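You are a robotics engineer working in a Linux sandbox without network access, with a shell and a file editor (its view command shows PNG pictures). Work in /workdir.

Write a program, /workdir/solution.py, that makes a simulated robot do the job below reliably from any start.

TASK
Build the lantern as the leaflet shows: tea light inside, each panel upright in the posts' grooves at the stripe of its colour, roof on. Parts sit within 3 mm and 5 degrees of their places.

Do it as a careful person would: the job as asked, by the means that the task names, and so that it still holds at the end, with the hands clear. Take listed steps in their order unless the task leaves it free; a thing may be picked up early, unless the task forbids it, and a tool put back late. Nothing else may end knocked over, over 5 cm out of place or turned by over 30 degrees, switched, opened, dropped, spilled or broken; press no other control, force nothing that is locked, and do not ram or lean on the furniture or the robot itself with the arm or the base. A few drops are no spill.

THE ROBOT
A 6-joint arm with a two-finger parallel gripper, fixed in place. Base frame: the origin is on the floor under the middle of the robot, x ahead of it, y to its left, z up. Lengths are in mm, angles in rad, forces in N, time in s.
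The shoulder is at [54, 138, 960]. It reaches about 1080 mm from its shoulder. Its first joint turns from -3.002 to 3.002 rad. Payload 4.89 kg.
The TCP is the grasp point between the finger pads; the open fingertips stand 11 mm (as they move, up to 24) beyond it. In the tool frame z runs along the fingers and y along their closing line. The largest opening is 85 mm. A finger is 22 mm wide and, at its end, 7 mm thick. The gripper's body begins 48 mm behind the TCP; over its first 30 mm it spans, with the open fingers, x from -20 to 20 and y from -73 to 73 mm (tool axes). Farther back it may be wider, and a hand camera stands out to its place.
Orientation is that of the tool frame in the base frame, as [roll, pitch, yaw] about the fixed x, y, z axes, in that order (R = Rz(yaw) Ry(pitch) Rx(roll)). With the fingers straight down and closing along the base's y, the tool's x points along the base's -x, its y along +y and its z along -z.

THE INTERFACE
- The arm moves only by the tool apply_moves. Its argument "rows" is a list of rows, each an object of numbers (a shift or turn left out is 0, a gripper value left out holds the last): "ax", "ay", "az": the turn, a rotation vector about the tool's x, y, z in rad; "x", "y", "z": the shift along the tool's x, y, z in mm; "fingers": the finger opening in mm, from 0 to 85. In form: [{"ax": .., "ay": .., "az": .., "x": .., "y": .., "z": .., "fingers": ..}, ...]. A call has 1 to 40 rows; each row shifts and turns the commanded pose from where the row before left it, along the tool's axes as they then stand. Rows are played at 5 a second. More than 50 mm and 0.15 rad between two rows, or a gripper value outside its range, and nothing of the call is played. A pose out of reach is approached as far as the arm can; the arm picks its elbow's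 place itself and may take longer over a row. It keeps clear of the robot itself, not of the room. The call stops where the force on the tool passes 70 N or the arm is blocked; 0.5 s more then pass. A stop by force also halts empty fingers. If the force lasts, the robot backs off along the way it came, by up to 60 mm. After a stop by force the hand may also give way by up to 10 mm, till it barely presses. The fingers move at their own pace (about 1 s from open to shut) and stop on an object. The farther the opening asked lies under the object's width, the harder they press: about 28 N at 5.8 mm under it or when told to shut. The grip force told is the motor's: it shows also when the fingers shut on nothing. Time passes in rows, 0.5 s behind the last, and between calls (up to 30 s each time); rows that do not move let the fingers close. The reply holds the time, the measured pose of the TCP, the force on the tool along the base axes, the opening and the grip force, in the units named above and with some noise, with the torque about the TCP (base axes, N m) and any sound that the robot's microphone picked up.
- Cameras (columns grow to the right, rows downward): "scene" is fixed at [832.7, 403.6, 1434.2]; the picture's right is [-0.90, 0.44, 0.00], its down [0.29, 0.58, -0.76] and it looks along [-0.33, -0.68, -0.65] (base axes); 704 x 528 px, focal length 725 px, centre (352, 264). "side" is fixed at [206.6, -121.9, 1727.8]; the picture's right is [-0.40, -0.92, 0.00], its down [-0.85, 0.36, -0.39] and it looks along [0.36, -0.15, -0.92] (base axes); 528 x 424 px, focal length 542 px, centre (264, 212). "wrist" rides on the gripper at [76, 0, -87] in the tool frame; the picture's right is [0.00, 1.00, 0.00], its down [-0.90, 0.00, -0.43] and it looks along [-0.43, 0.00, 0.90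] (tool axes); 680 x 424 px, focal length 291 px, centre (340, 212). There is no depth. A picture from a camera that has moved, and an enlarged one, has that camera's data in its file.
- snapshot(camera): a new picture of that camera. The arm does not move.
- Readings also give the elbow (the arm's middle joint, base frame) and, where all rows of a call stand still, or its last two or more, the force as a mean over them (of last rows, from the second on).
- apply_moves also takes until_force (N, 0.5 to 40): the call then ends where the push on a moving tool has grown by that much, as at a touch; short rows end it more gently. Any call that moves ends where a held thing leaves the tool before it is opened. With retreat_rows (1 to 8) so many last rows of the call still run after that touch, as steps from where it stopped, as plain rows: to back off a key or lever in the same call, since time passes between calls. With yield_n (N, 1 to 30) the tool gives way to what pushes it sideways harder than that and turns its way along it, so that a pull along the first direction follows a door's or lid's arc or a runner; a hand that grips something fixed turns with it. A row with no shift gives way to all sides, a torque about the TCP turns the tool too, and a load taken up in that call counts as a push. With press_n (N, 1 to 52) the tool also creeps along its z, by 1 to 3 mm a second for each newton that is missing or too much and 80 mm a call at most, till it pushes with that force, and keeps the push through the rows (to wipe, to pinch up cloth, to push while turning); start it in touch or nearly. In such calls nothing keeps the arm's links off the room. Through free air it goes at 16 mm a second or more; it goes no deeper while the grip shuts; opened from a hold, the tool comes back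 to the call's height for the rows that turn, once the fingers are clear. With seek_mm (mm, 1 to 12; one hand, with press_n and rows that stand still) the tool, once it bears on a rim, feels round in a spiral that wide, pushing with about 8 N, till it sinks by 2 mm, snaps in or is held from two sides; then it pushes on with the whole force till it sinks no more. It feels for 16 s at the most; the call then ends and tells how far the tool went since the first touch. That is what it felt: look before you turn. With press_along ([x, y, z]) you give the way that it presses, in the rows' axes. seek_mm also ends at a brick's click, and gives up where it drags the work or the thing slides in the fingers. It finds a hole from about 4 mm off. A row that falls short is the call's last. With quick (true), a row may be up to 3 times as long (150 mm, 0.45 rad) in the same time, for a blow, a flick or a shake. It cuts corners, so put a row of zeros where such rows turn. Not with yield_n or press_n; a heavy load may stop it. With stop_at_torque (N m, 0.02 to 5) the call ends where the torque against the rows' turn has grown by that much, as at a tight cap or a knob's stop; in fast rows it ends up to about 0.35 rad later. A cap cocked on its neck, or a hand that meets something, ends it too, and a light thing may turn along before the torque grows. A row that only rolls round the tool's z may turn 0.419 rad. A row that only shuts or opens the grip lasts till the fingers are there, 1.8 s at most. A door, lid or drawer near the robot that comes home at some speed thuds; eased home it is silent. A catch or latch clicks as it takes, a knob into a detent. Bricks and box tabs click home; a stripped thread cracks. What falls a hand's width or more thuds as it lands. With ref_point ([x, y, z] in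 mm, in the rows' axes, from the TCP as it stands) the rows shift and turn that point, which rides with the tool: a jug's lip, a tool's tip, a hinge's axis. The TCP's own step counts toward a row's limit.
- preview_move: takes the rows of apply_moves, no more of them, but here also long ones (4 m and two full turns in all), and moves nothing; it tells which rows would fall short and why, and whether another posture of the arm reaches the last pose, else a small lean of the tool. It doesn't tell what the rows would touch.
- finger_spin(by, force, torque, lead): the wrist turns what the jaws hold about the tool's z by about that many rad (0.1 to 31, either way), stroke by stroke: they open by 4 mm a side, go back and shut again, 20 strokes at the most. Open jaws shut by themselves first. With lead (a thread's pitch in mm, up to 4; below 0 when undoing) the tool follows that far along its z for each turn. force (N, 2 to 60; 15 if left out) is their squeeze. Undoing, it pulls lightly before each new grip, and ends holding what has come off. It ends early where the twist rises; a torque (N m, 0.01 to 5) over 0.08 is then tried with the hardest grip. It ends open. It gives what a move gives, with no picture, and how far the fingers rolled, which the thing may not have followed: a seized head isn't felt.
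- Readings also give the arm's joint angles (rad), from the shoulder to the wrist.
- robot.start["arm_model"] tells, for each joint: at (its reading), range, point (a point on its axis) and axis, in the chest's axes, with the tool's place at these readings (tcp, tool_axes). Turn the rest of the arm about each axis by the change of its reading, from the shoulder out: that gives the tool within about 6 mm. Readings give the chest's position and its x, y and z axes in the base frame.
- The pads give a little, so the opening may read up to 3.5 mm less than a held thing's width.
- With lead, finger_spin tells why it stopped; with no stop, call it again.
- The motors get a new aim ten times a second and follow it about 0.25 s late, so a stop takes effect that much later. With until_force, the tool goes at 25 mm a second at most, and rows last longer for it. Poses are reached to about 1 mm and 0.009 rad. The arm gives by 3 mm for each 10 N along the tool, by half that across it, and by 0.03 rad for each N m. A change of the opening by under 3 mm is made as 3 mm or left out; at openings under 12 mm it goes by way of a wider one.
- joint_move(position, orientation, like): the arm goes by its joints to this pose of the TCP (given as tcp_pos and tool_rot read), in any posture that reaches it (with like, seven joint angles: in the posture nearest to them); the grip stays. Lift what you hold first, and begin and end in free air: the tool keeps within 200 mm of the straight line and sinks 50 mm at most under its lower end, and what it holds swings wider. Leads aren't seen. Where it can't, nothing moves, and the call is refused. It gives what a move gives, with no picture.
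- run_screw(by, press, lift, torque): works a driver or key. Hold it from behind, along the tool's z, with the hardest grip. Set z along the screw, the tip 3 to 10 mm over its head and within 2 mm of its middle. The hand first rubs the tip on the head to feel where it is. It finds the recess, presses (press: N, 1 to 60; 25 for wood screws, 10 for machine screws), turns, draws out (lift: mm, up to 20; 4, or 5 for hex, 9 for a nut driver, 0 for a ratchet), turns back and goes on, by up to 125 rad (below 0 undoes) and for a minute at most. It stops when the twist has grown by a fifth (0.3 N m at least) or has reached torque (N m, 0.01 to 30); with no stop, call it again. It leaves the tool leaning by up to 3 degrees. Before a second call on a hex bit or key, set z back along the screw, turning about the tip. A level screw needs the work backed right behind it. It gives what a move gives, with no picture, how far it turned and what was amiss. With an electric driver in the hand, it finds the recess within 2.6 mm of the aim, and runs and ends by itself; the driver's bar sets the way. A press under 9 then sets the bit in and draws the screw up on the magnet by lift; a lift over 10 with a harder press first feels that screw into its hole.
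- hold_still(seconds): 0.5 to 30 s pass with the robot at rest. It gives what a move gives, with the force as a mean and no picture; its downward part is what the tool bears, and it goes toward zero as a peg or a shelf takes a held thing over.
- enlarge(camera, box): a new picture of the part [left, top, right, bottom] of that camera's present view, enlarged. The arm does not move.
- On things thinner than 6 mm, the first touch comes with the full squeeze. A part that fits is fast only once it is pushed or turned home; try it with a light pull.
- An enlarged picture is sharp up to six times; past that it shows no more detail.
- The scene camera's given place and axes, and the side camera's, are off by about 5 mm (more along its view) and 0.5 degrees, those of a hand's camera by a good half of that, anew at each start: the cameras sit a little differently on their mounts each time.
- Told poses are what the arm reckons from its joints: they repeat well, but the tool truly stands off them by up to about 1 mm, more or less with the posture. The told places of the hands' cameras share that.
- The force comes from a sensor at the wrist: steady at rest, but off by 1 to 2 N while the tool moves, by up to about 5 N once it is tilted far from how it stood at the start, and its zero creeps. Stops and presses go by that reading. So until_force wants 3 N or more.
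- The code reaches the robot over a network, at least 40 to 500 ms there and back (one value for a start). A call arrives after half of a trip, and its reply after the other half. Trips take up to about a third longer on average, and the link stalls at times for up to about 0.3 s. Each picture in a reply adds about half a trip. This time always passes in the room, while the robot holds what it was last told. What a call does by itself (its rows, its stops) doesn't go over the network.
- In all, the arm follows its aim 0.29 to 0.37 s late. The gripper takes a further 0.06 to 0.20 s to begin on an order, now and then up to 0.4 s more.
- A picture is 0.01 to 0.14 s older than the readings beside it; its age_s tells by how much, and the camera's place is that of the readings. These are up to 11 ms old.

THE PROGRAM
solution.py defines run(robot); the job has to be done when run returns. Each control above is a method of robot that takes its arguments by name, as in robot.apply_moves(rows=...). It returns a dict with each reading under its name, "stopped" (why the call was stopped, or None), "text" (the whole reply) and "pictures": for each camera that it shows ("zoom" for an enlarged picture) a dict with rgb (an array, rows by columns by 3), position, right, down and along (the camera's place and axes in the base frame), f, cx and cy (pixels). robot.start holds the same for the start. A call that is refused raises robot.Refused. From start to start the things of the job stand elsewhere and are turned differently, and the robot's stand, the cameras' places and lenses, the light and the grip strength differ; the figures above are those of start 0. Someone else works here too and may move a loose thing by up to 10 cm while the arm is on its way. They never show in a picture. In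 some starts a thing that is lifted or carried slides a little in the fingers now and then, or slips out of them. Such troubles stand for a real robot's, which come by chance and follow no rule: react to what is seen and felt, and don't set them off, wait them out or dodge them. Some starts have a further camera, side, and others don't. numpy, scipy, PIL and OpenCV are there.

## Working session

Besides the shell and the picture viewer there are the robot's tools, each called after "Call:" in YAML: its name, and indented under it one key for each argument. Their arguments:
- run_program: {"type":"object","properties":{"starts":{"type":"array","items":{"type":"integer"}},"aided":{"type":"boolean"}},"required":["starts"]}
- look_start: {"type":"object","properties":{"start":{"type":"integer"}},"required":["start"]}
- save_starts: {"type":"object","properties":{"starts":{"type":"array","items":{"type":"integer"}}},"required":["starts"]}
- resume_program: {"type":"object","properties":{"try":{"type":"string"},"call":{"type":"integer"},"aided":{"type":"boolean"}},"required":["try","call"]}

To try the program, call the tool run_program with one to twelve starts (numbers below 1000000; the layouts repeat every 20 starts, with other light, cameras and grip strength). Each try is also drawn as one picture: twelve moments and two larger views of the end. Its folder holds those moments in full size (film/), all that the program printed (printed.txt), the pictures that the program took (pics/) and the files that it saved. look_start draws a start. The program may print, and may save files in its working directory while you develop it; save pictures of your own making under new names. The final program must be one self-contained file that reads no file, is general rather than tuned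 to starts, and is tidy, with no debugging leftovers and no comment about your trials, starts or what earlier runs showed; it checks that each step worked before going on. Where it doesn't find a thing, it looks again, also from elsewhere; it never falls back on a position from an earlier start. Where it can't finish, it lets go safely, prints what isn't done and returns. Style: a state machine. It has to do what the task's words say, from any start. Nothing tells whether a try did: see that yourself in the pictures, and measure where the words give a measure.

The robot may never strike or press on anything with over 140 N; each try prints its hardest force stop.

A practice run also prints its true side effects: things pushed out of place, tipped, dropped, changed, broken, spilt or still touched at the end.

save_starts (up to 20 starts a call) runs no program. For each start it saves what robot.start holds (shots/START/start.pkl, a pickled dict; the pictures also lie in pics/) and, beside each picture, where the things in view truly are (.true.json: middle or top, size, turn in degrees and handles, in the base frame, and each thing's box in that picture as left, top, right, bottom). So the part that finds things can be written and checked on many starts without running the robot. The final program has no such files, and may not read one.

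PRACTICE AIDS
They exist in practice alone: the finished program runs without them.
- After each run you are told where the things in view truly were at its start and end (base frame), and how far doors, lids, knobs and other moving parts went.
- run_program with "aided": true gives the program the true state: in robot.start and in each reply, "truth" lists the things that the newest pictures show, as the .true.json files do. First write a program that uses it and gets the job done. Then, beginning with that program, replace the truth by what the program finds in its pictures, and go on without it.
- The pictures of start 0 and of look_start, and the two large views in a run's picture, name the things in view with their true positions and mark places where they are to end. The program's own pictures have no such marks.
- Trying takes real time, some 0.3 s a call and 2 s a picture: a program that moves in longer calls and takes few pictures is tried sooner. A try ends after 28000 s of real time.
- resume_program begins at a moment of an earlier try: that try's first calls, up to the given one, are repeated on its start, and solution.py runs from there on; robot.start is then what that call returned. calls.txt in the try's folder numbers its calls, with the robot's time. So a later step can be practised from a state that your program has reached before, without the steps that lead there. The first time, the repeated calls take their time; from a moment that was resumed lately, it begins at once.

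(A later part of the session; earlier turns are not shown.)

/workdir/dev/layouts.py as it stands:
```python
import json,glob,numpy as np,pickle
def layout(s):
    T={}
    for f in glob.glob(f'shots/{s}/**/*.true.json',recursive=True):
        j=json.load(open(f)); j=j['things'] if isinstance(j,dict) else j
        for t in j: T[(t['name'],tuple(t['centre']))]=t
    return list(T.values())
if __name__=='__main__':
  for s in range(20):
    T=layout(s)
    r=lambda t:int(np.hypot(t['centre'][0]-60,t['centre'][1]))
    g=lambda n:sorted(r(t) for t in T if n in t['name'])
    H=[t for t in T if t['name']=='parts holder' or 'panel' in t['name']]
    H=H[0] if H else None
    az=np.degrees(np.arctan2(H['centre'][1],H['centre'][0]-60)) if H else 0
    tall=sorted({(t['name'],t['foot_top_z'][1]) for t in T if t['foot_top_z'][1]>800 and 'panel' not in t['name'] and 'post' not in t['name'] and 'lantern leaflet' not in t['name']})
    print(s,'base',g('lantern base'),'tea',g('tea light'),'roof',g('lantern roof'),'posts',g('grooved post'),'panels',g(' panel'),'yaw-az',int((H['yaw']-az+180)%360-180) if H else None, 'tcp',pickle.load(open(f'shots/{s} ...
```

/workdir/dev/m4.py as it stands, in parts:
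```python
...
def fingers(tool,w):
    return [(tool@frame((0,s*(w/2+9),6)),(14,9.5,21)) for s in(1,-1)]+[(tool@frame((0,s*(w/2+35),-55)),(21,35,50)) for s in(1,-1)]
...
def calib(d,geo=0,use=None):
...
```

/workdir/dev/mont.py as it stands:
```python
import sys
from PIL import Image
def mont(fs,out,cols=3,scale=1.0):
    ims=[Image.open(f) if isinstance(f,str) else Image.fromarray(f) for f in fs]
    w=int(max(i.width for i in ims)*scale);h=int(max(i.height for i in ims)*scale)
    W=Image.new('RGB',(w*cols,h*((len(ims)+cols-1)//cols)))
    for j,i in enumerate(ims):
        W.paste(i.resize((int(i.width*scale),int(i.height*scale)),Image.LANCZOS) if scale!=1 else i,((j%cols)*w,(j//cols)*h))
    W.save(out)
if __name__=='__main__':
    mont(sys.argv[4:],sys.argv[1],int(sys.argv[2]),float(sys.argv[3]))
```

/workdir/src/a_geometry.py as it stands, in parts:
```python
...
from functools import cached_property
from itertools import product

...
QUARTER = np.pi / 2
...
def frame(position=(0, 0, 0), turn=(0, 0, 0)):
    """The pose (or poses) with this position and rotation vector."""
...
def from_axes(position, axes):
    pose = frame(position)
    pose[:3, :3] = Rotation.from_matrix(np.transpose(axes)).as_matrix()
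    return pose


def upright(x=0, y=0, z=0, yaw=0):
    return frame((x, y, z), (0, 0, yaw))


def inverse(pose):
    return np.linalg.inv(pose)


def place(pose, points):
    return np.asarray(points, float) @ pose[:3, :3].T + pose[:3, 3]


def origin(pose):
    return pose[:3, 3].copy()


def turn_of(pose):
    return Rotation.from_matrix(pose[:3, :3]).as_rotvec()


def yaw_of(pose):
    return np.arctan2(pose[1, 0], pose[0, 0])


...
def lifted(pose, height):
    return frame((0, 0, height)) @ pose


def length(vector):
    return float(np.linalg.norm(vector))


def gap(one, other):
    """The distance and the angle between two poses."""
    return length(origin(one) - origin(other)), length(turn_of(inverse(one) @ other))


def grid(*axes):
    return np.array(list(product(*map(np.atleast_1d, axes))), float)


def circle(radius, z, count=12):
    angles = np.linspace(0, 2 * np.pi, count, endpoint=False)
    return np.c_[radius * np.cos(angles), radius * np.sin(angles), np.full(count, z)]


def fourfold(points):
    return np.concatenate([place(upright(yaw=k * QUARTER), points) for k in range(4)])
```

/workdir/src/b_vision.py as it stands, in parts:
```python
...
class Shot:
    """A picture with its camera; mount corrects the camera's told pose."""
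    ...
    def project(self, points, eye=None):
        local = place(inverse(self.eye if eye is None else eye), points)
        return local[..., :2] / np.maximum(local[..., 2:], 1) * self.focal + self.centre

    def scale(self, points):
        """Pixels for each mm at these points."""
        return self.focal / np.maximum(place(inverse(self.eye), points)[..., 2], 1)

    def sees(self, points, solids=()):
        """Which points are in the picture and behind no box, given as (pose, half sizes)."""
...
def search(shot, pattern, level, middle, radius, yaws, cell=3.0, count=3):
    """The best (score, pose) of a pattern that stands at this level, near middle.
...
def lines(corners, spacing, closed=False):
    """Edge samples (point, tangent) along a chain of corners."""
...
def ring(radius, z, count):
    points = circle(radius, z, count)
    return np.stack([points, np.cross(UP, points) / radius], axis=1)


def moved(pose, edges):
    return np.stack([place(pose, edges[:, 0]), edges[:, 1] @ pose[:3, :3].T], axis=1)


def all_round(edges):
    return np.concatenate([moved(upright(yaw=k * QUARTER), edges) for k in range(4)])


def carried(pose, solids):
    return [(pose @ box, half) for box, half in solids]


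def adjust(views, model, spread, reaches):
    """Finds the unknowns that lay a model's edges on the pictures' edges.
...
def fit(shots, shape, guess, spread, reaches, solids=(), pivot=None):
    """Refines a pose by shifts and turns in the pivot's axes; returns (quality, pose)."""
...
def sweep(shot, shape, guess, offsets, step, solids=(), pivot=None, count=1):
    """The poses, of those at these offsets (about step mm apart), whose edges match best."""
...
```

```bash
cd /workdir; cat > src/c_parts.py <<'E'
# ---------------------------------------------------------------- the parts

class Shape(NamedTuple):
    """A thing's model; its origin is the middle of its underside."""
    edges: np.ndarray
    solids: list
    pattern: list = ()
    yaws: np.ndarray = np.zeros(1)


def block(half_x, half_y, bottom, top, x=0, y=0):
    return frame((x, y, (bottom + top) / 2)), (half_x, half_y, (top - bottom) / 2)


def oblong(x0, x1, y0, y1, z, spacing):
    return lines([(x0, y0, z), (x1, y0, z), (x1, y1, z), (x0, y1, z)], spacing, closed=True)


PANEL_COLOURS = ("yellow", "blue", "pink", "green")    # in the leaflet's order
NOWHERE = np.zeros((0, 3))

DECK = 24.0                                            # the base's top
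SOCKET, SOCKET_FLOOR, RECESS_FLOOR = 44.8, 8.0, 16.0
STRIPE = grid(57, (-20, 0, 20), DECK)
BASE = Shape(
    edges=np.concatenate([ring(19.6, DECK, 32), all_round(np.concatenate([
        oblong(49.9, 64, -29.85, 29.85, DECK, 3.1),
        oblong(SOCKET - 9.23, SOCKET + 9.23, SOCKET - 9.23, SOCKET + 9.23, DECK, 3.5),
        lines([(63.7, 30, DECK), (63.7, 63.7, DECK), (30, 63.7, DECK)], 3.1)]))]),
    solids=[block(63, 63, 0, DECK - 0.2)],
    pattern=[(("white",), circle(31, DECK), fourfold(grid(80, (-45, 0, 45), DECK)))]
    + [(PANEL_COLOURS, place(upright(yaw=k * QUARTER), STRIPE),
        place(upright(yaw=k * QUARTER), [(38, -12, DECK), (38, 12, DECK), (57, -48, DECK), (57, 48, DECK)]))
       for k in range(4)],
    yaws=np.radians(np.arange(0, 90, 9)))

TEA_TOP = 18.0
TEA_LIGHT = Shape(
    edges=np.concatenate([ring(19, TEA_TOP - 1, 48), ring(19, 1, 48)]),
    solids=[],
    pattern=[(("cream",), circle(13, TEA_TOP), circle(29, 9)),
             (("flame",), grid(0, 0, (23, 26)), circle(14, TEA_TOP))])

ROOF = Shape(
    edges=np.concatenate([ring(12, 50, 24), all_round(np.concatenate([
        lines([(59.5, -59.5, 10), (59.5, 59.5, 10), (16, 16, 27)], 4)]))]),
    solids=[block(59, 59, 0, 9.5)],
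    pattern=[(("white",), fourfold(grid(50, (-50, -25, 0, 25), 13)), fourfold(grid(73, (-45, -15, 15, 45), 10))),
             (("brown",), circle(5, 48, 4), circle(36, 19))],
    yaws=np.radians(np.arange(0, 90, 9)))

POST_HEIGHT, PANEL_HEIGHT, PANEL_HALF = 126.0, 109.0, 40.5
POST_SLOTS = [upright(-55, y, 8) for y in (-75, -25, 25, 75)]
PANEL_SLOTS = [upright(35, y, 8) for y in (-60, -20, 20, 60)]
E
sed -i 's/^from itertools import product/from itertools import product\nfrom typing import NamedTuple/' src/a_geometry.py
cat > dev/lib.py <<'E'
import pickle,glob,sys,time
sys.path.insert(0,'/workdir/dev')
exec(''.join(open(f).read() for f in sorted(glob.glob('/workdir/src/[a-e]_*.py'))))
from mont import mont
from layouts import layout
np.set_printoptions(suppress=True,linewidth=200,precision=3)
def tp(t,z=None): return upright(*t['centre'][:2],t['foot_top_z'][0] if z is None else z,np.radians(t['yaw']))
def draw(im,sh,pts,col=(255,0,0),r=1):
    for u in sh.project(pts):
        if np.all(np.abs(u)<5000):
            if r: cv2.circle(im,tuple(np.rint(u).astype(int).tolist()),r,col,-1)
            elif 0<=u[0]<im.shape[1]-1 and 0<=u[1]<im.shape[0]-1: im[int(round(u[1])),int(round(u[0]))]=col
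    return im
E
python3 - <<'E'
exec(open('dev/lib.py').read())
P=[];Q=[]
for s in range(20):
    T=layout(s);H=[t for t in T if t['name']=='parts holder']
    if not H: continue
    H=inverse(tp(H[0]))
    P.append(sorted([place(H,t['centre']).tolist() for t in T if t['name']=='grooved post'],key=lambda p:p[1]))
    Q.append(sorted([place(H,t['centre']).tolist() for t in T if 'panel' in t['name']],key=lambda p:p[1]))
print(np.mean(P,0),np.std(P,0));print(np.mean(Q,0),np.std(Q,0))
for s in range(20):
    T=layout(s);b=[t for t in T if t['name']=='lantern base'][0]
    st=pickle.load(open(f'shots/{s}/start.pkl','rb'))
    for cam,pic in st['pictures'].items():
        if cam!='scene': continue
        sh=Shot(pic);t0=time.time();res=[]
        for lv in range(675,830,30):
            res+=[(sc,p) for sc,p in search(sh,BASE.pattern,lv,(500,0),600,BASE.yaws,4,2)]
        res.sort(key=lambda r:-r[0])
        print(s,cam,round(time.time()-t0,1),[(round(sc,2),(origin(p)-origin(tp(b))).round().astype(int).tolist()) for sc,p in res[:4]], max([round(sc,2) for sc,p in res if gap(p,tp(b))[0]>150]+[0]))
E
```

```text
[[-61.215 -74.946  71.   ]
 [-61.078 -25.053  71.   ]
 [-61.056  25.172  71.   ]
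 [-61.063  75.103  71.   ]] [[0.559 0.558 0.   ]
 [0.326 0.514 0.   ]
 [0.464 0.515 0.   ]
 [0.613 0.531 0.   ]]
[[ 28.887 -61.729  63.   ]
 [ 28.841 -21.795  63.   ]
 [ 28.856  18.234  63.   ]
 [ 29.017  58.181  63.   ]] [[0.61  0.437 0.   ]
 [0.485 0.494 0.   ]
 [0.425 0.46  0.   ]
 [0.623 0.509 0.   ]]
0 scene 0.8 [(0.93, [14, 31, 30]), (0.93, [2, 3, 0]), (0.89, [-18, -25, -30]), (0.88, [30, 59, 60])] 0.52
1 scene 0.8 [(1.0, [-37, -22, 30]), (1.0, [-5, -10, 0]), (0.97, [-73, -34, 60]), (0.96, [31, 2, -30])] 0.49
2 scene 0.8 [(1.0, [-27, -13, 30]), (0.99, [13, -5, 0]), (0.97, [-67, -21, 60]), (0.95, [53, 3, -30])] 0.5
3 scene 0.8 [(0.98, [7, 6, 0]), (0.97, [-33, 2, 30]), (0.86, [-69, 2, 60]), (0.82, [43, 10, -30])] 0.54
4 scene 0.9 [(1.0, [14, 20, 30]), (1.0, [26, 40, 60]), (1.0, [2, 4, 0]), (1.0, [-6, -16, -30])] 0.49
5 scene 0.8 [(1.0, [25, 27, 30]), (0.97, [41, 51, 60]), (0.96, [9, -1, 0]), (0.91, [-11, -29, -30])] 0.52
6 scene 0.8 [(1.0, [-8, 2, 0]), (1.0, [-8, 30, 30]), (1.0, [0, 58, 60]), (0.99, [-8, -22, -30])] 0.43
7 scene 0.7 [(1.0, [0, -6, 0]), (1.0, [8, 26, 30]), (1.0, [16, 58, 60]), (0.97, [-12, -38, -30])] 0.49
8 scene 0.6 [(1.0, [-14, -12, -30]), (1.0, [2, 4, 0]), (1.0, [14, 24, 30]), (1.0, [30, 44, 60])] 0.51
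9 scene 0.6 [(1.0, [-6, -10, 0]), (1.0, [-6, 22, 30]), (1.0, [-2, 54, 60]), (0.97, [-10, -38, -30])] 0.52
10 scene 0.6 [(0.99, [7, 34, 30]), (0.96, [-5, 2, 0]), (0.95, [-21, -30, -30]), (0.88, [-37, -62, -60])] 0.52
11 scene 0.6 [(1.0, [4, 12, 0]), (1.0, [12, 32, 30]), (0.98, [0, -12, -30]), (0.96, [20, 56, 60])] 0.51
12 scene 0.9 [(0.99, [26, 60, 60]), (0.98, [18, 28, 30]), (0.97, [6, -8, 0]), (0.96, [-6, -40, -30])] 0.52
13 scene 1.1 [(1.0, [-16, -3, 0]), (1.0, [-8, 21, 30]), (1.0, [-4, 53, 60]), (0.94, [-24, -35, -30])] 0.51
14 scene 1.1 [(1.0, [11, -10, -30]), (1.0, [11, 10, 0]), (1.0, [7, 34, 30]), (1.0, [11, -30, -60])] 0.46
15 scene 1.1 [(0.98, [23, 80, 60]), (0.98, [11, 44, 30]), (0.93, [-1, 12, 0]), (0.92, [35, 116, 90])] 0.92
16 scene 1.1 [(1.0, [8, 39, 30]), (1.0, [12, 67, 60]), (1.0, [0, 15, 0]), (0.96, [-8, -13, -30])] 0.49
17 scene 1.1 [(1.0, [2, 20, -30]), (1.0, [2, 0, 0]), (1.0, [2, -20, 30]), (0.98, [2, 36, -60])] 0.42
18 scene 1.1 [(1.0, [4, 4, 0]), (1.0, [-20, -4, 30]), (0.99, [32, 12, -30]), (0.93, [56, 20, -60])] 0.42
19 scene 1.1 [(1.0, [-20, -15, 0]), (1.0, [12, -7, -30]), (0.99, [-52, -19, 30]), (0.88, [40, -3, -60])] 0.54
```

```bash
cd /workdir; python3 - <<'E'
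s=open('src/c_parts.py').read()
s=s[:s.index('POST_SLOTS')]+'''POST_SLOTS = [upright(-61, y, 8) for y in (-75, -25, 25, 75)]
PANEL_SLOTS = [frame((29, y, 8), (0.033, 0, 0)) for y in (-60, -20, 20, 60)]
HOLDER = Shape(
    edges=oblong(-83, 83, -97, 97, 26, 5),
    solids=[block(82, 96, 0, 25.5)],
    pattern=[(PANEL_COLOURS, place(slot, grid((-32, 0, 32), 0, (97, 105))), place(slot, grid((-56, 56), 0, 103)))
             for slot in PANEL_SLOTS]
    + [(("brown",), place(slot, grid((-4, 4), (-4, 4), (100, 120))), place(slot, grid((-28, 28), 0, 126)))
       for slot in POST_SLOTS],
    yaws=np.radians(np.arange(0, 360, 6)))
'''
open('src/c_parts.py','w').write(s)
E
cat > dev/s1.py <<'E'
exec(open('dev/lib.py').read())
ims=[]
for f in sorted(glob.glob('runs/009_*/log.pkl')):
    d=pickle.load(open(f,'rb'));S=d['seen']
    for tag in ('high','holder_far','tea_far'):
      sh=Shot([l for l in d['log'] if l['tag']==tag][0]['pic']);B=tp(S['lantern base'])
      for name,shape in(('battery tea light',TEA_LIGHT),('lantern roof',ROOF),('parts holder',HOLDER)):
        if tag!='high' and tag[:3] not in name: continue
        t0=time.time();res=search(sh,shape.pattern,735,origin(B),480,shape.yaws,3 if shape is TEA_LIGHT else 5,3);T=tp(S[name])
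        print(f[9:16],tag,name[-6:],round(time.time()-t0,1),[(round(sc,2),(origin(p)-origin(T))[:2].round().astype(int).tolist(),int(np.degrees(yaw_of(inverse(T)@p)))) for sc,p in res])
      if tag=='high':
        c=sh.colours;im=np.zeros_like(sh.rgb)
        for k,col in dict(yellow=(255,255,0),green=(0,200,0),blue=(0,0,255),pink=(255,100,200),white=(255,255,255),brown=(120,50,0),cream=(0,255,255)).items(): im=im*(1-c[k][...,None])+c[k][...,None]*np.array(col)
        ims+=[sh.rgb.astype(np.uint8),im.astype(np.uint8)]
mont(ims[:12],'pics/a.png',4,.7)
E
python3 dev/s1.py
```

```text
start20 high  light 0.1 [(0.97, [5, -6], -91), (0.5, [350, 270], -91), (0.5, [-142, 105], -91)]
start20 high n roof 0.0 [(0.98, [5, -12], -90), (0.65, [155, -92], -99), (0.52, [510, 488], -18)]
start20 high holder 0.3 [(0.81, [-2, 1], -2), (0.71, [38, -14], -2), (0.58, [-47, 6], 9)]
start20 holder_far holder 0.3 [(0.85, [-7, -9], 9), (0.69, [28, -19], 9), (0.59, [-32, -14], 9)]
start20 tea_far  light 0.1 [(0.98, [5, 0], -91), (0.46, [110, 243], -91), (0.46, [53, 219], -91)]
start21 high  light 0.1 [(1.0, [-5, -2], -167), (0.5, [52, 91], -167), (0.48, [52, 52], -167)]
start21 high n roof 0.0 [(0.91, [-3, -4], -7), (0.67, [177, 136], 1), (0.64, [437, 616], 27)]
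start21 high holder 0.3 [(0.58, [-8, -3], 0), (0.54, [-73, -28], 180), (0.5, [-48, 27], 6)]
start21 holder_far holder 0.3 [(0.87, [-8, -3], 0), (0.66, [7, -43], -6), (0.63, [-33, -8], 6)]
start21 tea_far  light 0.1 [(1.0, [-5, 1], -167), (0.53, [55, 94], -167), (0.53, [55, 55], -167)]
start22 high  light 0.1 [(0.99, [2, 3], 176), (0.73, [644, -303], 176), (0.49, [143, -24], 176)]
start22 high n roof 0.0 [(1.0, [0, 0], 177), (0.59, [350, -205], 177), (0.59, [480, 490], -165)]
start22 high holder 0.3 [(0.52, [-15, -6], -3), (0.46, [-20, -36], 20), (0.44, [-60, -31], -177)]
start22 holder_far holder 0.3 [(0.78, [-5, -1], 2), (0.66, [-35, 34], 2), (0.64, [-30, -6], 8)]
start22 tea_far  light 0.1 [(1.0, [-1, 3], 176), (0.55, [116, 0], 176), (0.5, [143, -24], 176)]
start23 high  light 0.1 [(0.99, [-6, 0], 76), (0.57, [222, 90], 76), (0.56, [225, 129], 76)]
start23 high n roof 0.0 [(1.0, [-3, -5], 173), (0.65, [97, -180], 146), (0.53, [222, 355], -151)]
start23 high holder 0.3 [(0.74, [-11, 2], 0), (0.65, [-41, -33], 179), (0.56, [-71, -8], 179)]
start23 holder_far holder 0.3 [(0.83, [-11, 2], 4), (0.65, [19, -28], 0), (0.62, [-36, -8], 4)]
start23 tea_far  light 0.1 [(0.99, [-6, 3], 76), (0.55, [225, 135], 76), (0.53, [222, 96], 76)]
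start24 high  light 0.1 [(1.0, [3, -6], -169), (0.56, [-15, 126], -169), (0.54, [-33, 159], -169)]
start24 high n roof 0.0 [(0.96, [2, -12], -172), (0.55, [177, 408], 161), (0.51, [222, 413], -154)]
start24 high holder 0.3 [(0.81, [-12, 1], -3), (0.6, [28, -29], 8), (0.58, [-52, 1], 8)]
start24 holder_far holder 0.3 [(0.84, [-7, -4], 2), (0.62, [23, -29], -3), (0.6, [-32, -9], 8)]
start24 tea_far  light 0.1 [(0.97, [0, 0], -169), (0.52, [-18, 129], -169), (0.47, [-33, 165], -169)]
start25 high  light 0.1 [(0.96, [-1, 5], 167), (0.52, [44, 89], 167), (0.51, [65, 119], 167)]
start25 high n roof 0.0 [(0.97, [-3, 8], -178), (0.65, [197, -37], 155), (0.52, [-238, -157], -151)]
start25 high holder 0.2 [(0.81, [-16, 5], -1), (0.62, [34, -5], -1), (0.56, [-41, -15], 4)]
start25 holder_far holder 0.3 [(0.82, [-16, -5], 4), (0.63, [34, -15], 4), (0.62, [-46, 0], 4)]
start25 tea_far  light 0.1 [(1.0, [-4, 5], 167), (0.49, [68, 119], 167), (0.47, [41, 89], 167)]
start26 high  light 0.1 [(1.0, [-1, 2], 107), (0.5, [104, 59], 107), (0.48, [80, 98], 107)]
start26 high n roof 0.0 [(1.0, [0, 5], -175), (0.69, [200, 10], 158), (0.6, [445, -100], -157)]
start26 high holder 0.2 [(0.67, [-17, -5], 0), (0.65, [-72, -10], -180), (0.57, [-12, -45], -5)]
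start26 holder_far holder 0.3 [(0.8, [-12, 0], 0), (0.52, [8, -55], 5), (0.51, [-22, 45], 5)]
start26 tea_far  light 0.1 [(1.0, [-1, 5], 107), (0.47, [80, 98], 107), (0.45, [110, 62], 107)]
start27 high  light 0.1 [(0.92, [2, 2], -1), (0.54, [272, 86], -1), (0.51, [239, 68], -1)]
start27 high n roof 0.0 [(1.0, [0, -2], -1), (0.66, [100, -177], 42), (0.54, [485, 453], 16)]
start27 high holder 0.2 [(0.8, [-13, -2], 5), (0.62, [37, -12], 0), (0.6, [-48, 8], 12)]
start27 holder_far holder 0.3 [(0.77, [-13, -7], 5), (0.64, [27, -17], 17), (0.57, [-38, -12], 12)]
start27 tea_far  light 0.1 [(1.0, [-1, 2], -1), (0.51, [281, 89], -1), (0.49, [248, 71], -1)]
start28 high  light 0.1 [(1.0, [-6, -4], 59), (0.61, [174, 107], 59), (0.59, [138, 107], 59)]
start28 high n roof 0.0 [(1.0, [-4, -3], -88), (0.57, [516, 462], -115), (0.54, [241, 57], -133)]
start28 high holder 0.2 [(0.92, [-15, -10], 0), (0.66, [-40, -25], 6), (0.62, [-115, 65], 85)]
start28 holder_far holder 0.3 [(0.81, [-10, -5], 0), (0.6, [-35, -10], 6), (0.58, [25, -30], -4)]
start28 tea_far  light 0.1 [(1.0, [-6, 2], 59), (0.6, [177, 110], 59), (0.59, [141, 110], 59)]
start29 high  light 0.1 [(0.99, [-4, 4], 17), (0.56, [170, 145], 17), (0.56, [188, 109], 17)]
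start29 high n roof 0.0 [(1.0, [-4, 0], -99), (0.66, [166, -95], -54), (0.55, [-334, -260], -117)]
start29 high holder 0.2 [(0.75, [-9, -6], 0), (0.65, [-39, 24], 4), (0.54, [-64, 9], 10)]
start29 holder_far holder 0.3 [(0.83, [-9, -1], 4), (0.65, [26, -31], 0), (0.63, [-34, -6], 4)]
start29 tea_far  light 0.1 [(0.98, [-4, 1], 17), (0.48, [194, 112], 17), (0.47, [173, 145], 17)]
```

View /workdir/pics/a.png

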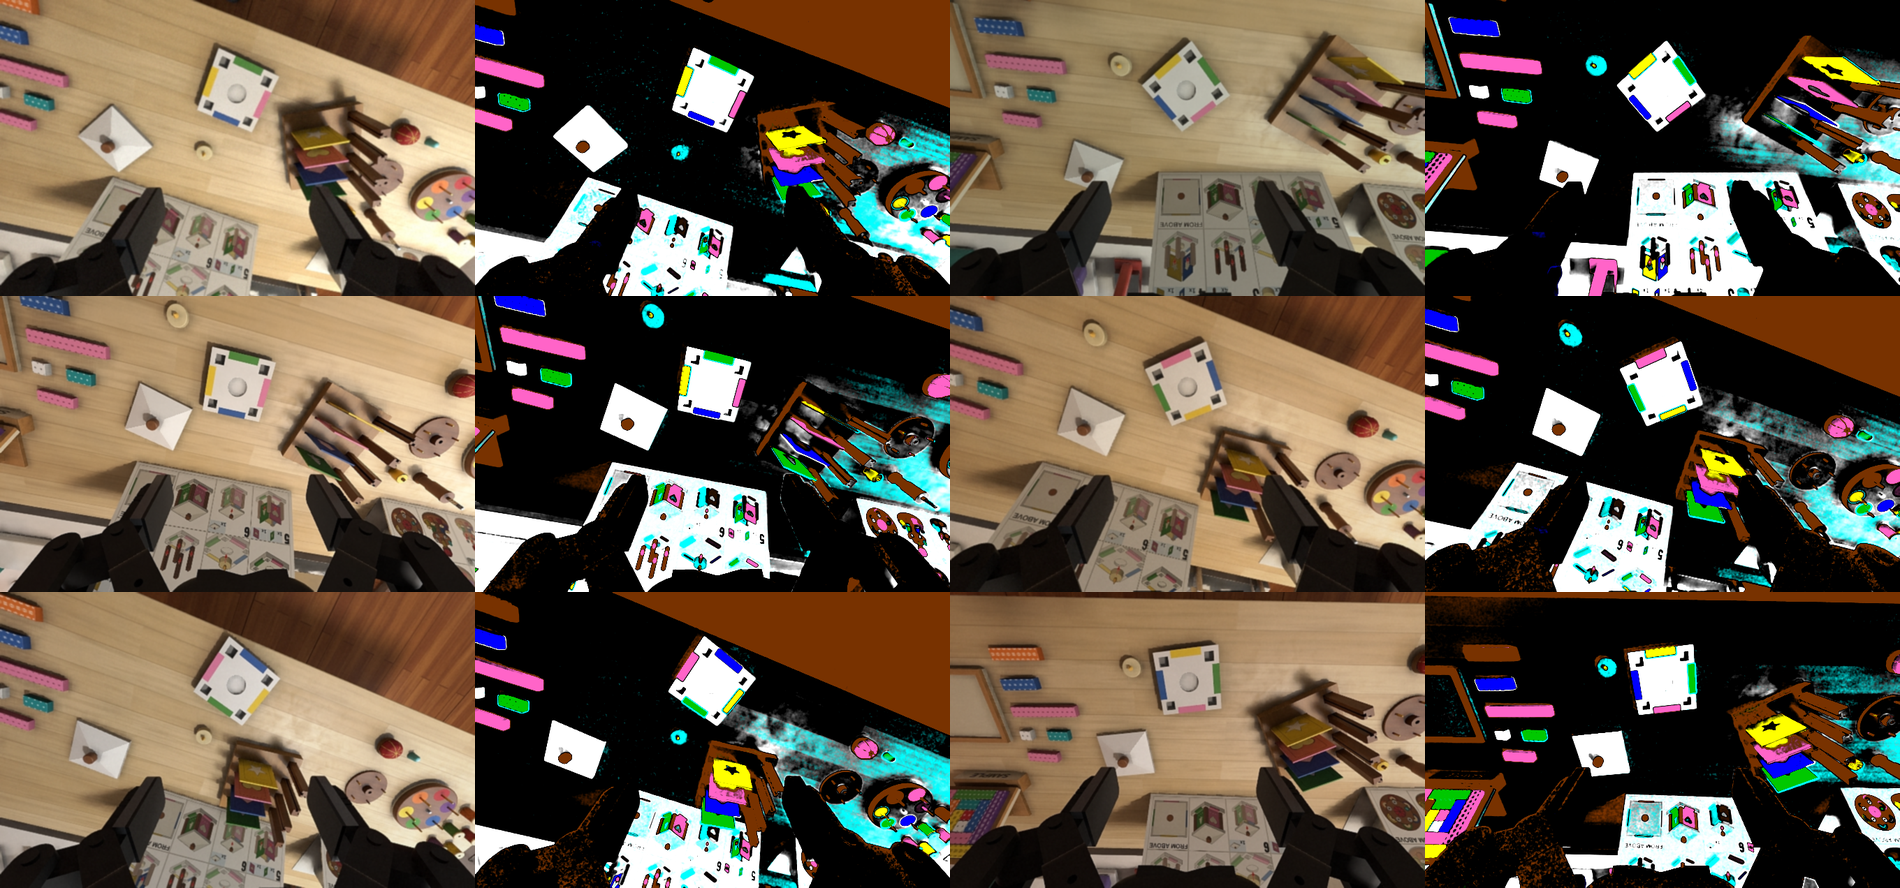

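```bash
cd /workdir; cat > dev/m5.py <<'E'
exec(open('dev/m4.py').read().split("if __name__")[0])
exec(open('dev/lib.py').read())
def roof_edges(g):
    h,z,th,tz,kr,kz=np.array([59.5,10,16,27,12,50])+g
    return np.concatenate([ring(kr,kz,24),all_round(lines([(h,-h,z),(h,h,z),(th,th,tz)],4))])
def tea_edges(g):
    r,z,r0,z0=np.array([19,17,19,1])+g
    return np.concatenate([ring(r,z,48),ring(r0,z0,48)])
ims=[]
for f in sorted(glob.glob('runs/009_*/log.pkl')):
    d=pickle.load(open(f,'rb'));S=d['seen']
    B,M,TM,q,g=calib(d,0)
    for name,tag,E,n,solids in(('lantern roof','roof',roof_edges,6,[block(59,59,0,9)]),('battery tea light','tea',tea_edges,4,[(upright(yaw=a)@block(17.5,4.8,0,15)[0],(17.5,4.8,7.5)) for a in np.arange(6)*np.pi/6])):
        L=[l for l in d['log'] if l['tag'] in(tag,tag+'_far','high')]
        shots=[Shot(l['pic'],M) for l in L]
        for sh in shots: sh.covers=fingers(sh.told@inverse(TM),85)
        P=tp(S[name],B[2,3])
        views=[(sh,sh.sees(place(P,E(np.zeros(n))[:,0]),carried(P,solids))) for sh in shots]
        model=lambda x:(moved(P@frame(x[:3],x[3:6]),E(x[6:])),[sh.eye for sh in shots])
        x,q=adjust(views,model,[3,3,0,0,0,.03 if n==6 else 0]+[2]*n,(3,2,1.5,1,.7,.5))
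        print(tag,round(B[2,3],2),round(q,2),x[:2].round(2),x[6:].round(2))
        sh=shots[-1];ims.append(draw(L[-1]['pic']['rgb'].copy(),sh,model(x)[0][views[-1][1],0]))
mont(ims[:6],'pics/a.png',3,.8)
E
python3 dev/m5.py | sort
```

```text
roof 735.43 0.93 [ 0.41 -0.44] [ 0.43  0.67 -0.05 -0.13 -0.05 -1.72]
roof 735.46 0.97 [0.28 1.11] [ 0.64  0.18 -0.17 -0.45 -0.07 -2.21]
roof 735.5 0.97 [ 0.08 -0.34] [ 0.34  0.94 -0.   -0.01 -0.07 -1.84]
roof 735.52 0.96 [0.06 1.51] [ 0.3   1.48  0.21  0.58 -0.07 -1.24]
roof 735.58 0.85 [-0.66 -0.81] [ 0.51  0.53 -0.16 -0.44 -0.09 -2.16]
roof 735.67 0.91 [-0.92  0.52] [ 0.49  0.68  0.09  0.25 -0.21 -1.95]
roof 735.68 0.97 [ 0.47 -0.14] [ 0.33  1.3   0.2   0.55 -0.08 -1.23]
roof 735.73 0.79 [-0.22 -1.3 ] [ 0.1   2.03  0.17  0.49 -0.09 -1.04]
roof 736.09 0.92 [ 0.31 -0.33] [ 0.43  0.89  0.08  0.21 -0.05 -1.67]
roof 736.14 0.97 [-0.79  1.01] [ 0.65 -0.07 -0.34 -0.95  0.04 -2.78]
tea 735.43 0.72 [0.17 0.9 ] [-0.36  0.07 -0.11  0.05]
tea 735.46 0.88 [0.52 0.21] [-0.28 -0.73  0.11 -0.39]
tea 735.5 0.82 [-0.39 -0.4 ] [-0.13 -1.19  0.15 -0.88]
tea 735.52 0.88 [-1.07  0.23] [-0.4   0.07 -0.01  0.18]
tea 735.58 0.81 [-0.64 -0.92] [-0.33 -0.89  0.18 -0.58]
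tea 735.67 0.75 [0.6  0.18] [-0.26 -0.53  0.06  0.2 ]
tea 735.68 0.84 [-0.01  0.46] [-0.22 -1.42  0.22 -0.59]
tea 735.73 0.67 [-0.15 -1.82] [-0.05 -1.87  0.37 -0.86]
tea 736.09 0.77 [-0.43 -0.61] [-0.18 -0.89  0.1  -0.27]
tea 736.14 0.81 [-1.73  0.3 ] [-0.16 -2.01  0.25 -1.5 ]
```

View /workdir/pics/a.png

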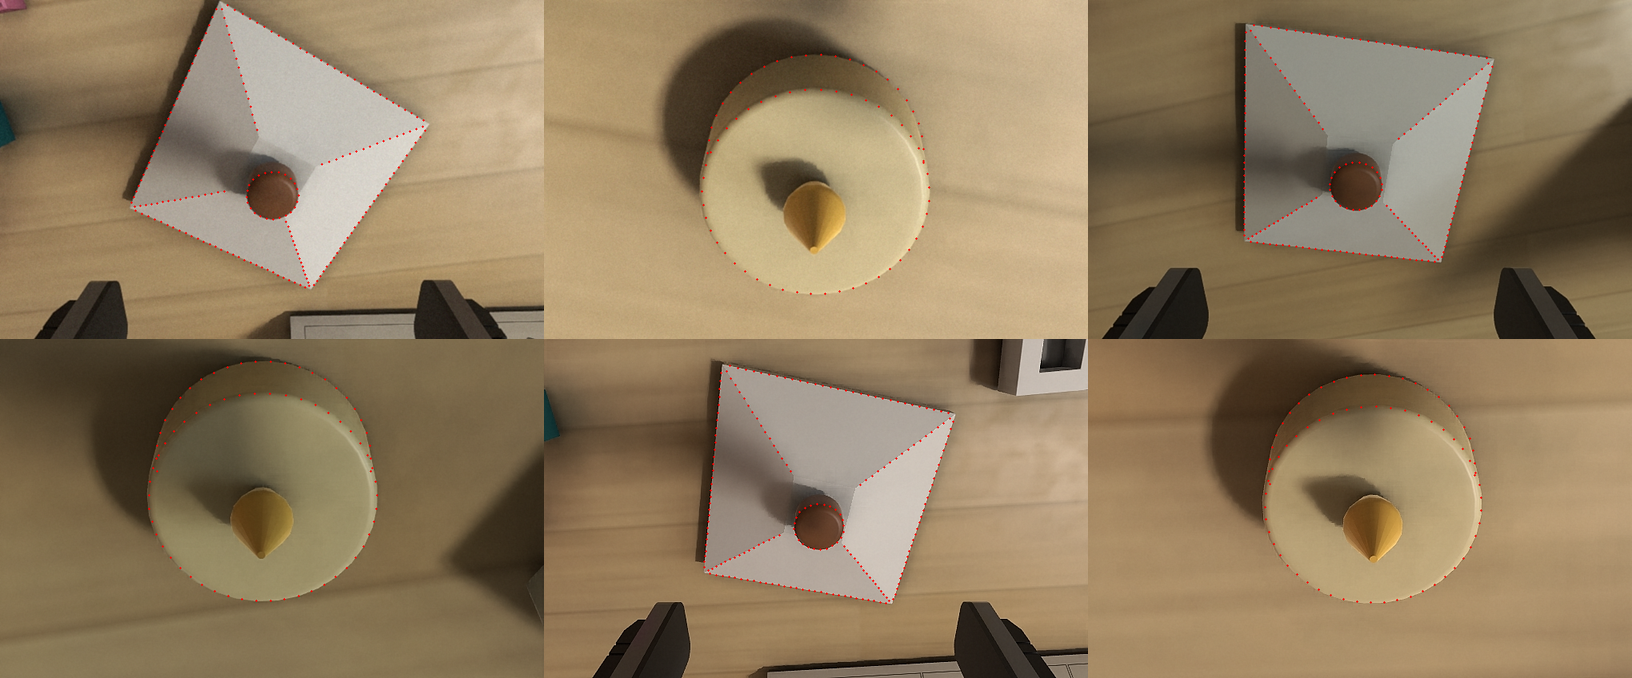

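```bash
cd /workdir; df -h . | tail -1; ls runs/009_start20 runs/009_start20/pics | head -40; du -sh runs/009_start20; cat runs/009_start20/pics/*_zoom.json | head -c 700; echo; head -c 900 runs/009_start20/calls.txt; grep -h -i "stopped\|ended\|touch" runs/00[5-8]*/printed.txt | head -8
```

```text
/dev/vda        252G  1.9G   80G   3% /
runs/009_start20:
calls.txt
film
film.png
log.pkl
pics
printed.txt
solution.py

runs/009_start20/pics:
000_scene.json
000_scene.png
000_side.json
000_side.png
000_wrist.json
000_wrist.png
003_wrist.json
003_wrist.png
006_zoom.json
006_zoom.png
008_zoom.json
008_zoom.png
010_zoom.json
010_zoom.png
013_zoom.json
013_zoom.png
015_zoom.json
015_zoom.png
018_zoom.json
018_zoom.png
021_zoom.json
021_zoom.png
024_wrist.json
024_wrist.png
026_zoom.json
026_zoom.png
030_wrist.json
030_wrist.png
032_zoom.json
032_zoom.png
26M	runs/009_start20
{"position": [404.2, -173.1, 976.5], "right": [0.4511, 0.8925, -0.0007], "down": [0.8053, -0.4068, 0.4313], "along": [0.3846, -0.1952, -0.9022], "f": 485.4, "cx": 340.0, "cy": 235.3, "age_s": 0.05}{"position": [441.9, -102.2, 961.0], "right": [0.4168, 0.8317, -0.367], "down": [0.879, -0.2659, 0.3957], "along": [0.2315, -0.4875, -0.8418], "f": 484.2, "cx": 342.5, "cy": 236.1, "age_s": 0.02}{"position": [369.6, -246.3, 961.4], "right": [0.4131, 0.8332, 0.3677], "down": [0.7379, -0.5428, 0.4011], "along": [0.5337, 0.1057, -0.839], "f": 484.2, "cx": 339.2, "cy": 239.4, "age_s": 0.041}{"position": [333.3, -136.8, 920.9], "right": [0.4524, 0.8919, 0.0018], "down": [0.5811, -0.2963, 0.758], "along"
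1 1.1 s apply_moves
2 4.1 s apply_moves
3 4.2 s snapshot
4 6.5 s apply_moves
5 6.5 s enlarge
6 8.2 s apply_moves
7 8.3 s enlarge
8 10.6 s apply_moves
9 10.7 s enlarge
10 12.7 s apply_moves
11 12.8 s enlarge
12 16.7 s apply_moves
13 16.7 s enlarge
14 19.2 s apply_moves
15 19.3 s enlarge
16 25.2 s apply_moves
17 25.2 s enlarge
18 26.7 s apply_moves
19 28.4 s apply_moves
20 28.4 s snapshot
21 29.9 s apply_moves
22 29.9 s enlarge
23 31.2 s apply_moves
24 33.3 s apply_moves
25 33.3 s snapshot
26 34.6 s apply_moves
27 34.7 s enlarge
28 36.2 s apply_moves
29 39.2 s apply_moves
30 39.3 s snapshot
go [ 783. -218.  850.] err [ 0.  -0.8 18.4] [ 0.0027 -0.0015  0.0054] t 51.9 F [-0.2, 0.5, 1.6] w 2.7 20.9 stopped in row 1: the force on the tool changed by as much as was asked; the commanded pose now lies on the row's line, as far along as the tool got -1.333 [4.363, -1.745]
```

```bash
cd /workdir; cat > src/c_parts.py <<'E'
# ---------------------------------------------------------------- the things' shapes

class Shape(NamedTuple):
    """A thing's model, with its origin in the middle of its underside."""
    edges: np.ndarray
    solids: list
    pattern: list = []
    yaws: np.ndarray = np.zeros(1)


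def block(half_x, half_y, bottom, top, x=0, y=0, yaw=0):
    return upright(x, y, (bottom + top) / 2, yaw), (half_x, half_y, (top - bottom) / 2)


def oblong(x0, x1, y0, y1, z, spacing):
    return lines([(x0, y0, z), (x1, y0, z), (x1, y1, z), (x0, y1, z)], spacing, closed=True)


def uprights(places, bottom, top, spacing):
    return np.concatenate([lines([(x, y, bottom), (x, y, top)], spacing) for x, y in places])


def disc(radius, bottom, top):
    return [block(0.96 * radius, 0.26 * radius, bottom, top, yaw=yaw) for yaw in np.arange(6) * np.pi / 6]


def combined(shape, members):
    """A shape together with further shapes, given as (pose, shape)."""
    return shape._replace(
        edges=np.concatenate([shape.edges, *(moved(pose, other.edges[::3]) for pose, other in members)]),
        solids=shape.solids + [solid for pose, other in members for solid in carried(pose, other.solids)],
        pattern=shape.pattern + [(colours, place(pose, inside), place(pose, outside))
                                 for pose, other in members for colours, inside, outside in other.pattern])


COLOURS = ("yellow", "blue", "pink", "green")
SIDES = [upright(yaw=k * QUARTER) for k in range(4)]
DECK, RECESS_FLOOR, SOCKET_FLOOR, SOCKET = 24.0, 16.0, 8.0, 44.8
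POST_HEIGHT, PANEL_HEIGHT, PANEL_HALF = 126.0, 109.0, 40.5
EAVES = SOCKET_FLOOR + POST_HEIGHT

STRIPE = grid(57, (-20, 0, 20), DECK)
BASE = Shape(
    edges=np.concatenate([ring(19.6, DECK, 32), all_round(np.concatenate([
        oblong(49.9, 64, -29.85, 29.85, DECK, 3.1),
        oblong(SOCKET - 9.23, SOCKET + 9.23, SOCKET - 9.23, SOCKET + 9.23, DECK, 3.5),
        lines([(63.7, 30, DECK), (63.7, 63.7, DECK), (30, 63.7, DECK)], 3.1)]))]),
    solids=[block(63, 63, 0, DECK - 0.2)],
    pattern=[(("white",), circle(31, DECK), fourfold(grid(80, (-45, 0, 45), DECK)))]
    + [(COLOURS, place(side, STRIPE), place(side, [(38, -12, DECK), (38, 12, DECK), (57, -48, DECK), (57, 48, DECK)]))
       for side in SIDES],
    yaws=np.radians(np.arange(0, 90, 9)))

TEA_LIGHT = Shape(
    edges=np.concatenate([ring(18.75, 16.5, 64), ring(19.05, 0.6, 64)]),
    solids=disc(18.5, 0, 15.5),
    pattern=[(("cream",), circle(13, 17), circle(29, 9)), (("flame",), grid(0, 0, (23, 26)), circle(14, 17))])

ROOF = Shape(
    edges=np.concatenate([ring(11.9, 48.3, 24), all_round(lines([(59.8, -59.8, 11), (59.8, 59.8, 11), (16, 16, 27)], 4))]),
    solids=[block(59, 59, 0, 10.5), block(35, 35, 0, 19), *disc(11.5, 30, 47.5)],
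    pattern=[(("white",), fourfold(grid(50, (-50, -25, 0, 25), 14)), fourfold(grid(73, (-45, -15, 15, 45), 11))),
             (("brown",), circle(5, 48, 4), circle(36, 19))],
    yaws=BASE.yaws)

# A post's grooves are on its +x and +y faces.
POST_TOP = Shape(
    edges=lines([(x, y, POST_HEIGHT) for x, y in [
        (8, -8), (8, -3.2), (4, -3.2), (4, 3.2), (8, 3.2), (8, 8),
        (3.2, 8), (3.2, 4), (-3.2, 4), (-3.2, 8), (-8, 8), (-8, -8)]], 1.2, closed=True),
    solids=[block(8.9, 8.9, 0, POST_HEIGHT - 4.1), block(7.9, 7.9, 0, POST_HEIGHT - 0.1)])
POST = POST_TOP._replace(
    edges=np.concatenate([
        POST_TOP.edges, uprights(grid((-9, 9), (-9, 9)), 2, POST_HEIGHT - 4, 5),
        uprights([(9, -2), (9, 2), (-2, 9), (2, 9)], 2, POST_HEIGHT - 4, 10),
        all_round(np.concatenate([lines([(9, y, 1.5), (9, y + 6, 1.5)], 1) for y in (-8.5, 2.5)]))]),
    pattern=[(("brown",), grid((-4, 4), (-4, 4), (100, 120)), grid((-28, 28), 0, POST_HEIGHT))])

PANEL = Shape(
    edges=np.concatenate([
        uprights(grid((-PANEL_HALF, PANEL_HALF), (-1.5, 1.5)), 0, PANEL_HEIGHT, 6),
        *(lines([(-PANEL_HALF, y, PANEL_HEIGHT), (PANEL_HALF, y, PANEL_HEIGHT)], 4) for y in (-1.5, 1.5)),
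        *(lines([(x, -1, z), (x, 1, z)], 0.3) for x, z in grid((-PANEL_HALF, PANEL_HALF), (0, PANEL_HEIGHT)))]),
    solids=[block(PANEL_HALF - 0.1, 1.4, 0.1, PANEL_HEIGHT - 0.1)],
    pattern=[(COLOURS, grid((-32, 0, 32), 0, (97, 105)), grid((-56, 56), 0, 103))])

HOLDER = Shape(oblong(-83, 83, -97, 97, 26, 5), [block(82.5, 96.5, 0, 25.5)], [], np.radians(np.arange(0, 360, 6)))
POST_SLOTS = [upright(-61, y, 8) for y in (-75, -25, 25, 75)]
PANEL_SLOTS = [frame((29, y, 8), (0.033, 0, 0)) for y in (-60, -20, 20, 60)]


E
cat >> src/b_vision.py <<'E'
def measure(shot, shape, guess, slack, solids=(), rise=0.7):
    """The (quality, pose) of an upright thing within slack mm of the guess."""
    steps = np.linspace(-slack, slack, 17)
    size = np.linalg.norm(shape.edges[:, 0, :2], axis=1).max()
    turning = len(shape.yaws) > 1
    offsets = grid(steps, steps, 0, 0, 0, steps / size if turning else 0)
    spread = (3, 3, rise, 0, 0, 0.05 * turning)
    return best_of(fit([shot], shape, start, spread, (1 + slack / 8, 1.5, 1, 0.7, 0.5), solids)
                   for start in sweep(shot, shape, guess, offsets, slack / 8, solids, count=2))


def best_of(rated):
    return max(rated, key=lambda item: item[0])


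E
cat > src/d_arm.py <<'E'
# ---------------------------------------------------------------- the arm

class Trouble(Exception):
    """A step did not work out."""


def downward(x=0, y=0, z=0, yaw=0, tilt=0):
    """The tool pointing down with its camera towards yaw, tilted away from the camera's side."""
    return upright(x, y, z, yaw) @ frame(turn=(np.pi, 0, 0)) @ frame(turn=(0, -tilt, 0))


def wrapped(angle):
    return (angle + np.pi) % (2 * np.pi) - np.pi


class Arm:
    """Moves the tool through poses and takes pictures with the hand camera."""

    def __init__(self, robot):
        start = robot.start
        self.robot, self.reading = robot, start
        self.joints = {key: np.array(value, float) for key, value in start["arm_model"].items()}
        self.chest = from_axes(start["chest position"], start["chest axes"])
        self.rest = self.chest @ from_axes(self.joints["tcp"], self.joints["tool_axes"])
        self.root = place(self.chest, self.joints["point"][0])
        self.aim = from_axes(start["tcp_pos"], self.rest[:3, :3].T)
        self.camera = Shot(start["pictures"]["wrist"])
        self.lens = inverse(self.aim) @ self.camera.told
        self.mount = np.eye(4)
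        self.wood = None

    @property
    def pose(self):
        return frame(self.reading["tcp_pos"], Rotation.from_euler("xyz", self.reading["tool_rot"]).as_rotvec())

    @property
    def width(self):
        return self.reading["grip_width"]

    def homeward(self, point):
        """The yaw that points from here to the robot."""
        return np.arctan2(self.root[1] - point[1], self.root[0] - point[0])

    def roll(self, pose):
        """About how far the wrist is rolled from its middle at this pose."""
        return wrapped(self.homeward(origin(pose)) - yaw_of(pose) - 0.25)

    def posture(self, pose):
        """The joint angles for this pose, or None if the arm cannot take it at ease."""
        at, (low, high) = self.joints["at"], self.joints["range"].T
        angles = at.copy()
        angles[0] += wrapped(self.homeward(origin(pose)) - self.homeward(origin(self.rest)))
        angles[-1] = self.roll(pose)
        for _ in range(25):
            link, pivots, axes = self.chest, [], []
            for point, axis, turn in zip(self.joints["point"], self.joints["axis"], angles - at):
                pivots.append(place(link, point))
                axes.append(link[:3, :3] @ axis)
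                link = link @ frame(point, axis * turn) @ frame(-point)
            tool = link @ inverse(self.chest) @ self.rest
            error = np.r_[origin(pose) - origin(tool), 300 * turn_of(pose @ inverse(tool))]
            if length(error) < 0.5:
                angles[-1] = wrapped(angles[-1])
                margins = np.array([0.1, 0.1, 0, 0.35, 0.1, 0.1, 0.25])
                return angles if np.all((angles >= low + margins) & (angles <= high - margins)) else None
            slopes = np.c_[np.cross(axes, origin(tool) - np.array(pivots)), 300 * np.array(axes)]
            step = slopes @ np.linalg.solve(slopes.T @ slopes + 100 * np.eye(6), error)
            angles += step / max(1, abs(step).max() / 0.4)
        return None

    def reaches(self, *poses):
        return all(self.posture(pose) is not None for pose in poses)

    def within_reach(self, pose):
        """The pose, drawn towards the robot as far as needed."""
        inward = upright(yaw=self.homeward(origin(pose)))[:3, 0]
        for distance in range(0, 400, 20):
            if self.reaches(frame(distance * inward) @ pose):
                return frame(distance * inward) @ pose
        raise Trouble("a place is out of reach")

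    def rows_to(self, goal, pace):
        """Rows along a straight line, turning the way round that the wrist allows."""
        start = self.aim
        swing = wrapped(yaw_of(goal) - yaw_of(start))
        if abs(swing) > 0.3:
            bearing = wrapped(self.homeward(origin(goal)) - self.homeward(origin(start)))
            swing = bearing + self.roll(start) - self.roll(goal)
        tilt = turn_of(inverse(upright(yaw=swing) @ start) @ goal)
        way = origin(goal) - origin(start)
        count = int(max(length(way) / pace, (abs(swing) + length(tilt)) / min(0.14, pace / 100))) + 1
        rows = []
        for share in np.arange(1, count + 1) / count:
            pose = upright(yaw=swing * share) @ start @ frame(turn=tilt * share)
            pose[:3, 3] = origin(start) + way * share
            step = inverse(self.aim) @ pose
            shift, turn = origin(step).round(1), turn_of(step).round(3)
            self.aim = self.aim @ frame(shift, turn)
            rows.append(dict(zip(("x", "y", "z", "ax", "ay", "az"), np.r_[shift, turn].tolist())))
        return rows

    def play(self, rows, **options):
        """Plays rows and keeps the commanded pose in step; tells whether all were played."""
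        for first in range(0, len(rows), 40):
            self.reading = self.robot.apply_moves(rows=rows[first:first + 40], **options)
            if self.reading["stopped"]:
                self.aim = self.pose
                return False
        distance, angle = gap(self.aim, self.pose)
        trust = 0.1 if distance < 1.5 and angle < 0.012 else 1.0 if distance > 6 or angle > 0.05 else 0.3
        drift = inverse(self.aim) @ self.pose
        self.aim = self.aim @ frame(trust * origin(drift), trust * turn_of(drift))
        return True

    def move(self, *goals, pace=45, opening=None):
        """Goes through free air, with a short rest at each goal."""
        rows = [row for goal in goals for row in self.rows_to(goal, pace) + [{"x": 0.0}]]
        if opening is not None:
            rows[0]["fingers"] = opening
        if not self.play(rows) or gap(self.pose, goals[-1])[0] > 6:
            raise Trouble(f"the arm did not get there ({self.reading['stopped']})")

    def feel(self, *goals, force, pace=5):
        """Goes slowly through the goals; tells whether it met nothing on the way."""
        return self.play([row for goal in goals for row in self.rows_to(goal, pace)], until_force=force)

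    def travel(self, goal, height, opening=None):
        """Goes to the goal by way of this height."""
        if gap(self.aim, goal)[0] < 1 and gap(self.aim, goal)[1] < 0.01 and opening is None:
            return
        corners = [lifted(pose, height - pose[2, 3]) for pose in (self.aim, goal) if pose[2, 3] < height - 1]
        self.move(*corners, goal, opening=opening)

    def grip(self, opening):
        self.play([{"fingers": opening}, {"x": 0.0}])

    def look(self, points=None, margin=0):
        """A picture of the hand camera, enlarged to these points and margin mm round them."""
        if points is None:
            picture = self.robot.snapshot(camera="wrist")["pictures"]["wrist"]
        else:
            self.camera.eye = self.pose @ self.lens @ self.mount
            pixels, size = self.camera.project(points), self.camera.size
            pads = margin * self.camera.scale(points)[:, None]
            low, high = (pixels - pads).min(0).clip(0, size), (pixels + pads).max(0).clip(0, size)
            span = size * np.clip(((high - low) / size).max(), 1 / 6, 1)
            corner = ((low + high - span) / 2).clip(0, size - span)
            box = np.r_[corner, corner + span].round().astype(int).tolist()
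            picture = self.robot.enlarge(camera="wrist", box=box)["pictures"]["zoom"]
        shot = Shot(picture, self.mount, self.wood)
        shot.tool = shot.told @ inverse(self.lens)
        shot.covers = carried(shot.tool, self.hand())
        return shot

    def hand(self):
        """The gripper as boxes in the tool frame."""
        half = self.width / 2
        return [block(20, 73, -130, -48)] + [solid for side in (-1, 1) for solid in (
            block(12.5, 9, -15, 26, y=side * (half + 9)), block(21, 35, -105, -8, y=side * (half + 38)))]


def clearance(tool, opening, solids):
    """How far the hand, fingers aside, stays from these boxes."""
    balls = np.array([(0, 0, -75, 40), (0, 0, -125, 48), (82, 0, -92, 30), (-62, 0, -125, 35),
                      *[(0, side * (opening / 2 + y), z, r) for side in (-1, 1) for y, z, r in
                        ((5, 12, 11), (10, -18, 14), (18, -45, 18))]])
    centres = place(tool, balls[:, :3])
    return min((np.min(np.linalg.norm((abs(place(inverse(pose), centres)) - half).clip(0), axis=1) - balls[:, 3])
                for pose, half in solids), default=np.inf)


E
python3 - <<'E'
exec(open('/workdir/dev/lib.py').read())
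class R: pass
for s in (0,3,17):
    r=R();r.start=pickle.load(open(f'/workdir/shots/{s}/start.pkl','rb'))
    a=Arm(r);print(origin(a.lens),a.posture(a.aim),a.joints['at'],a.roll(a.aim))
    t=time.time()
    for x,y,z,dy,tilt in((500,-200,900,0,0),(500,-200,900,2,0),(500,-200,900,-2,0),(900,-300,1012,0,0),(920,-300,1012,0,.3),(350,100,780,0,0)):
        p=downward(x,y,z,a.homeward((x,y))+dy,tilt);print(a.posture(p),a.roll(p))
    print(time.time()-t)
E
```

```text
[ 76.354  -0.631 -87.329] [0.04  0.163 0.    1.631 1.795 1.571 0.037] [0.04  0.163 0.    1.631 1.796 1.571 0.037] 0.025129132184194436
[-0.707  0.127  0.     2.1    2.228  1.571 -0.281] -0.25
[-0.707  0.127  0.     2.101  2.228  1.571 -2.281] -2.25
[-0.707  0.127  0.     2.101  2.228  1.571  1.719] 1.75
None -0.25
[-0.496  0.93   0.     0.641  1.867  1.524 -0.153] -0.25
None -0.25
0.029115915298461914
[ 75.818   0.273 -87.885] [-0.032  0.23   0.     1.669  1.898  1.571 -0.031] [-0.032  0.23   0.     1.668  1.898  1.571 -0.031] -0.04956794123732422
[-0.707  0.128  0.     2.1    2.228  1.571 -0.281] -0.25
[-0.707  0.128  0.     2.101  2.228  1.571 -2.281] -2.25
[-0.707  0.127  0.     2.101  2.228  1.571  1.719] 1.75
None -0.25
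[-0.496  0.93   0.     0.64   1.867  1.524 -0.153] -0.25
None -0.25
0.029799461364746094
[ 75.966   0.714 -87.656] [ 0.427 -0.187  0.     1.91   1.721  1.57   0.427] [ 0.427 -0.187  0.     1.91   1.721  1.57   0.427] 0.4948957309786097
[-0.708  0.127  0.     2.1    2.227  1.571 -0.281] -0.25
[-0.708  0.127  0.     2.1    2.227  1.571 -2.281] -2.25
[-0.708  0.127  0.     2.101  2.227  1.571  1.719] 1.75
None -0.25
[-0.496  0.93   0.     0.641  1.867  1.524 -0.153] -0.25
None -0.25
0.03408622741699219
```

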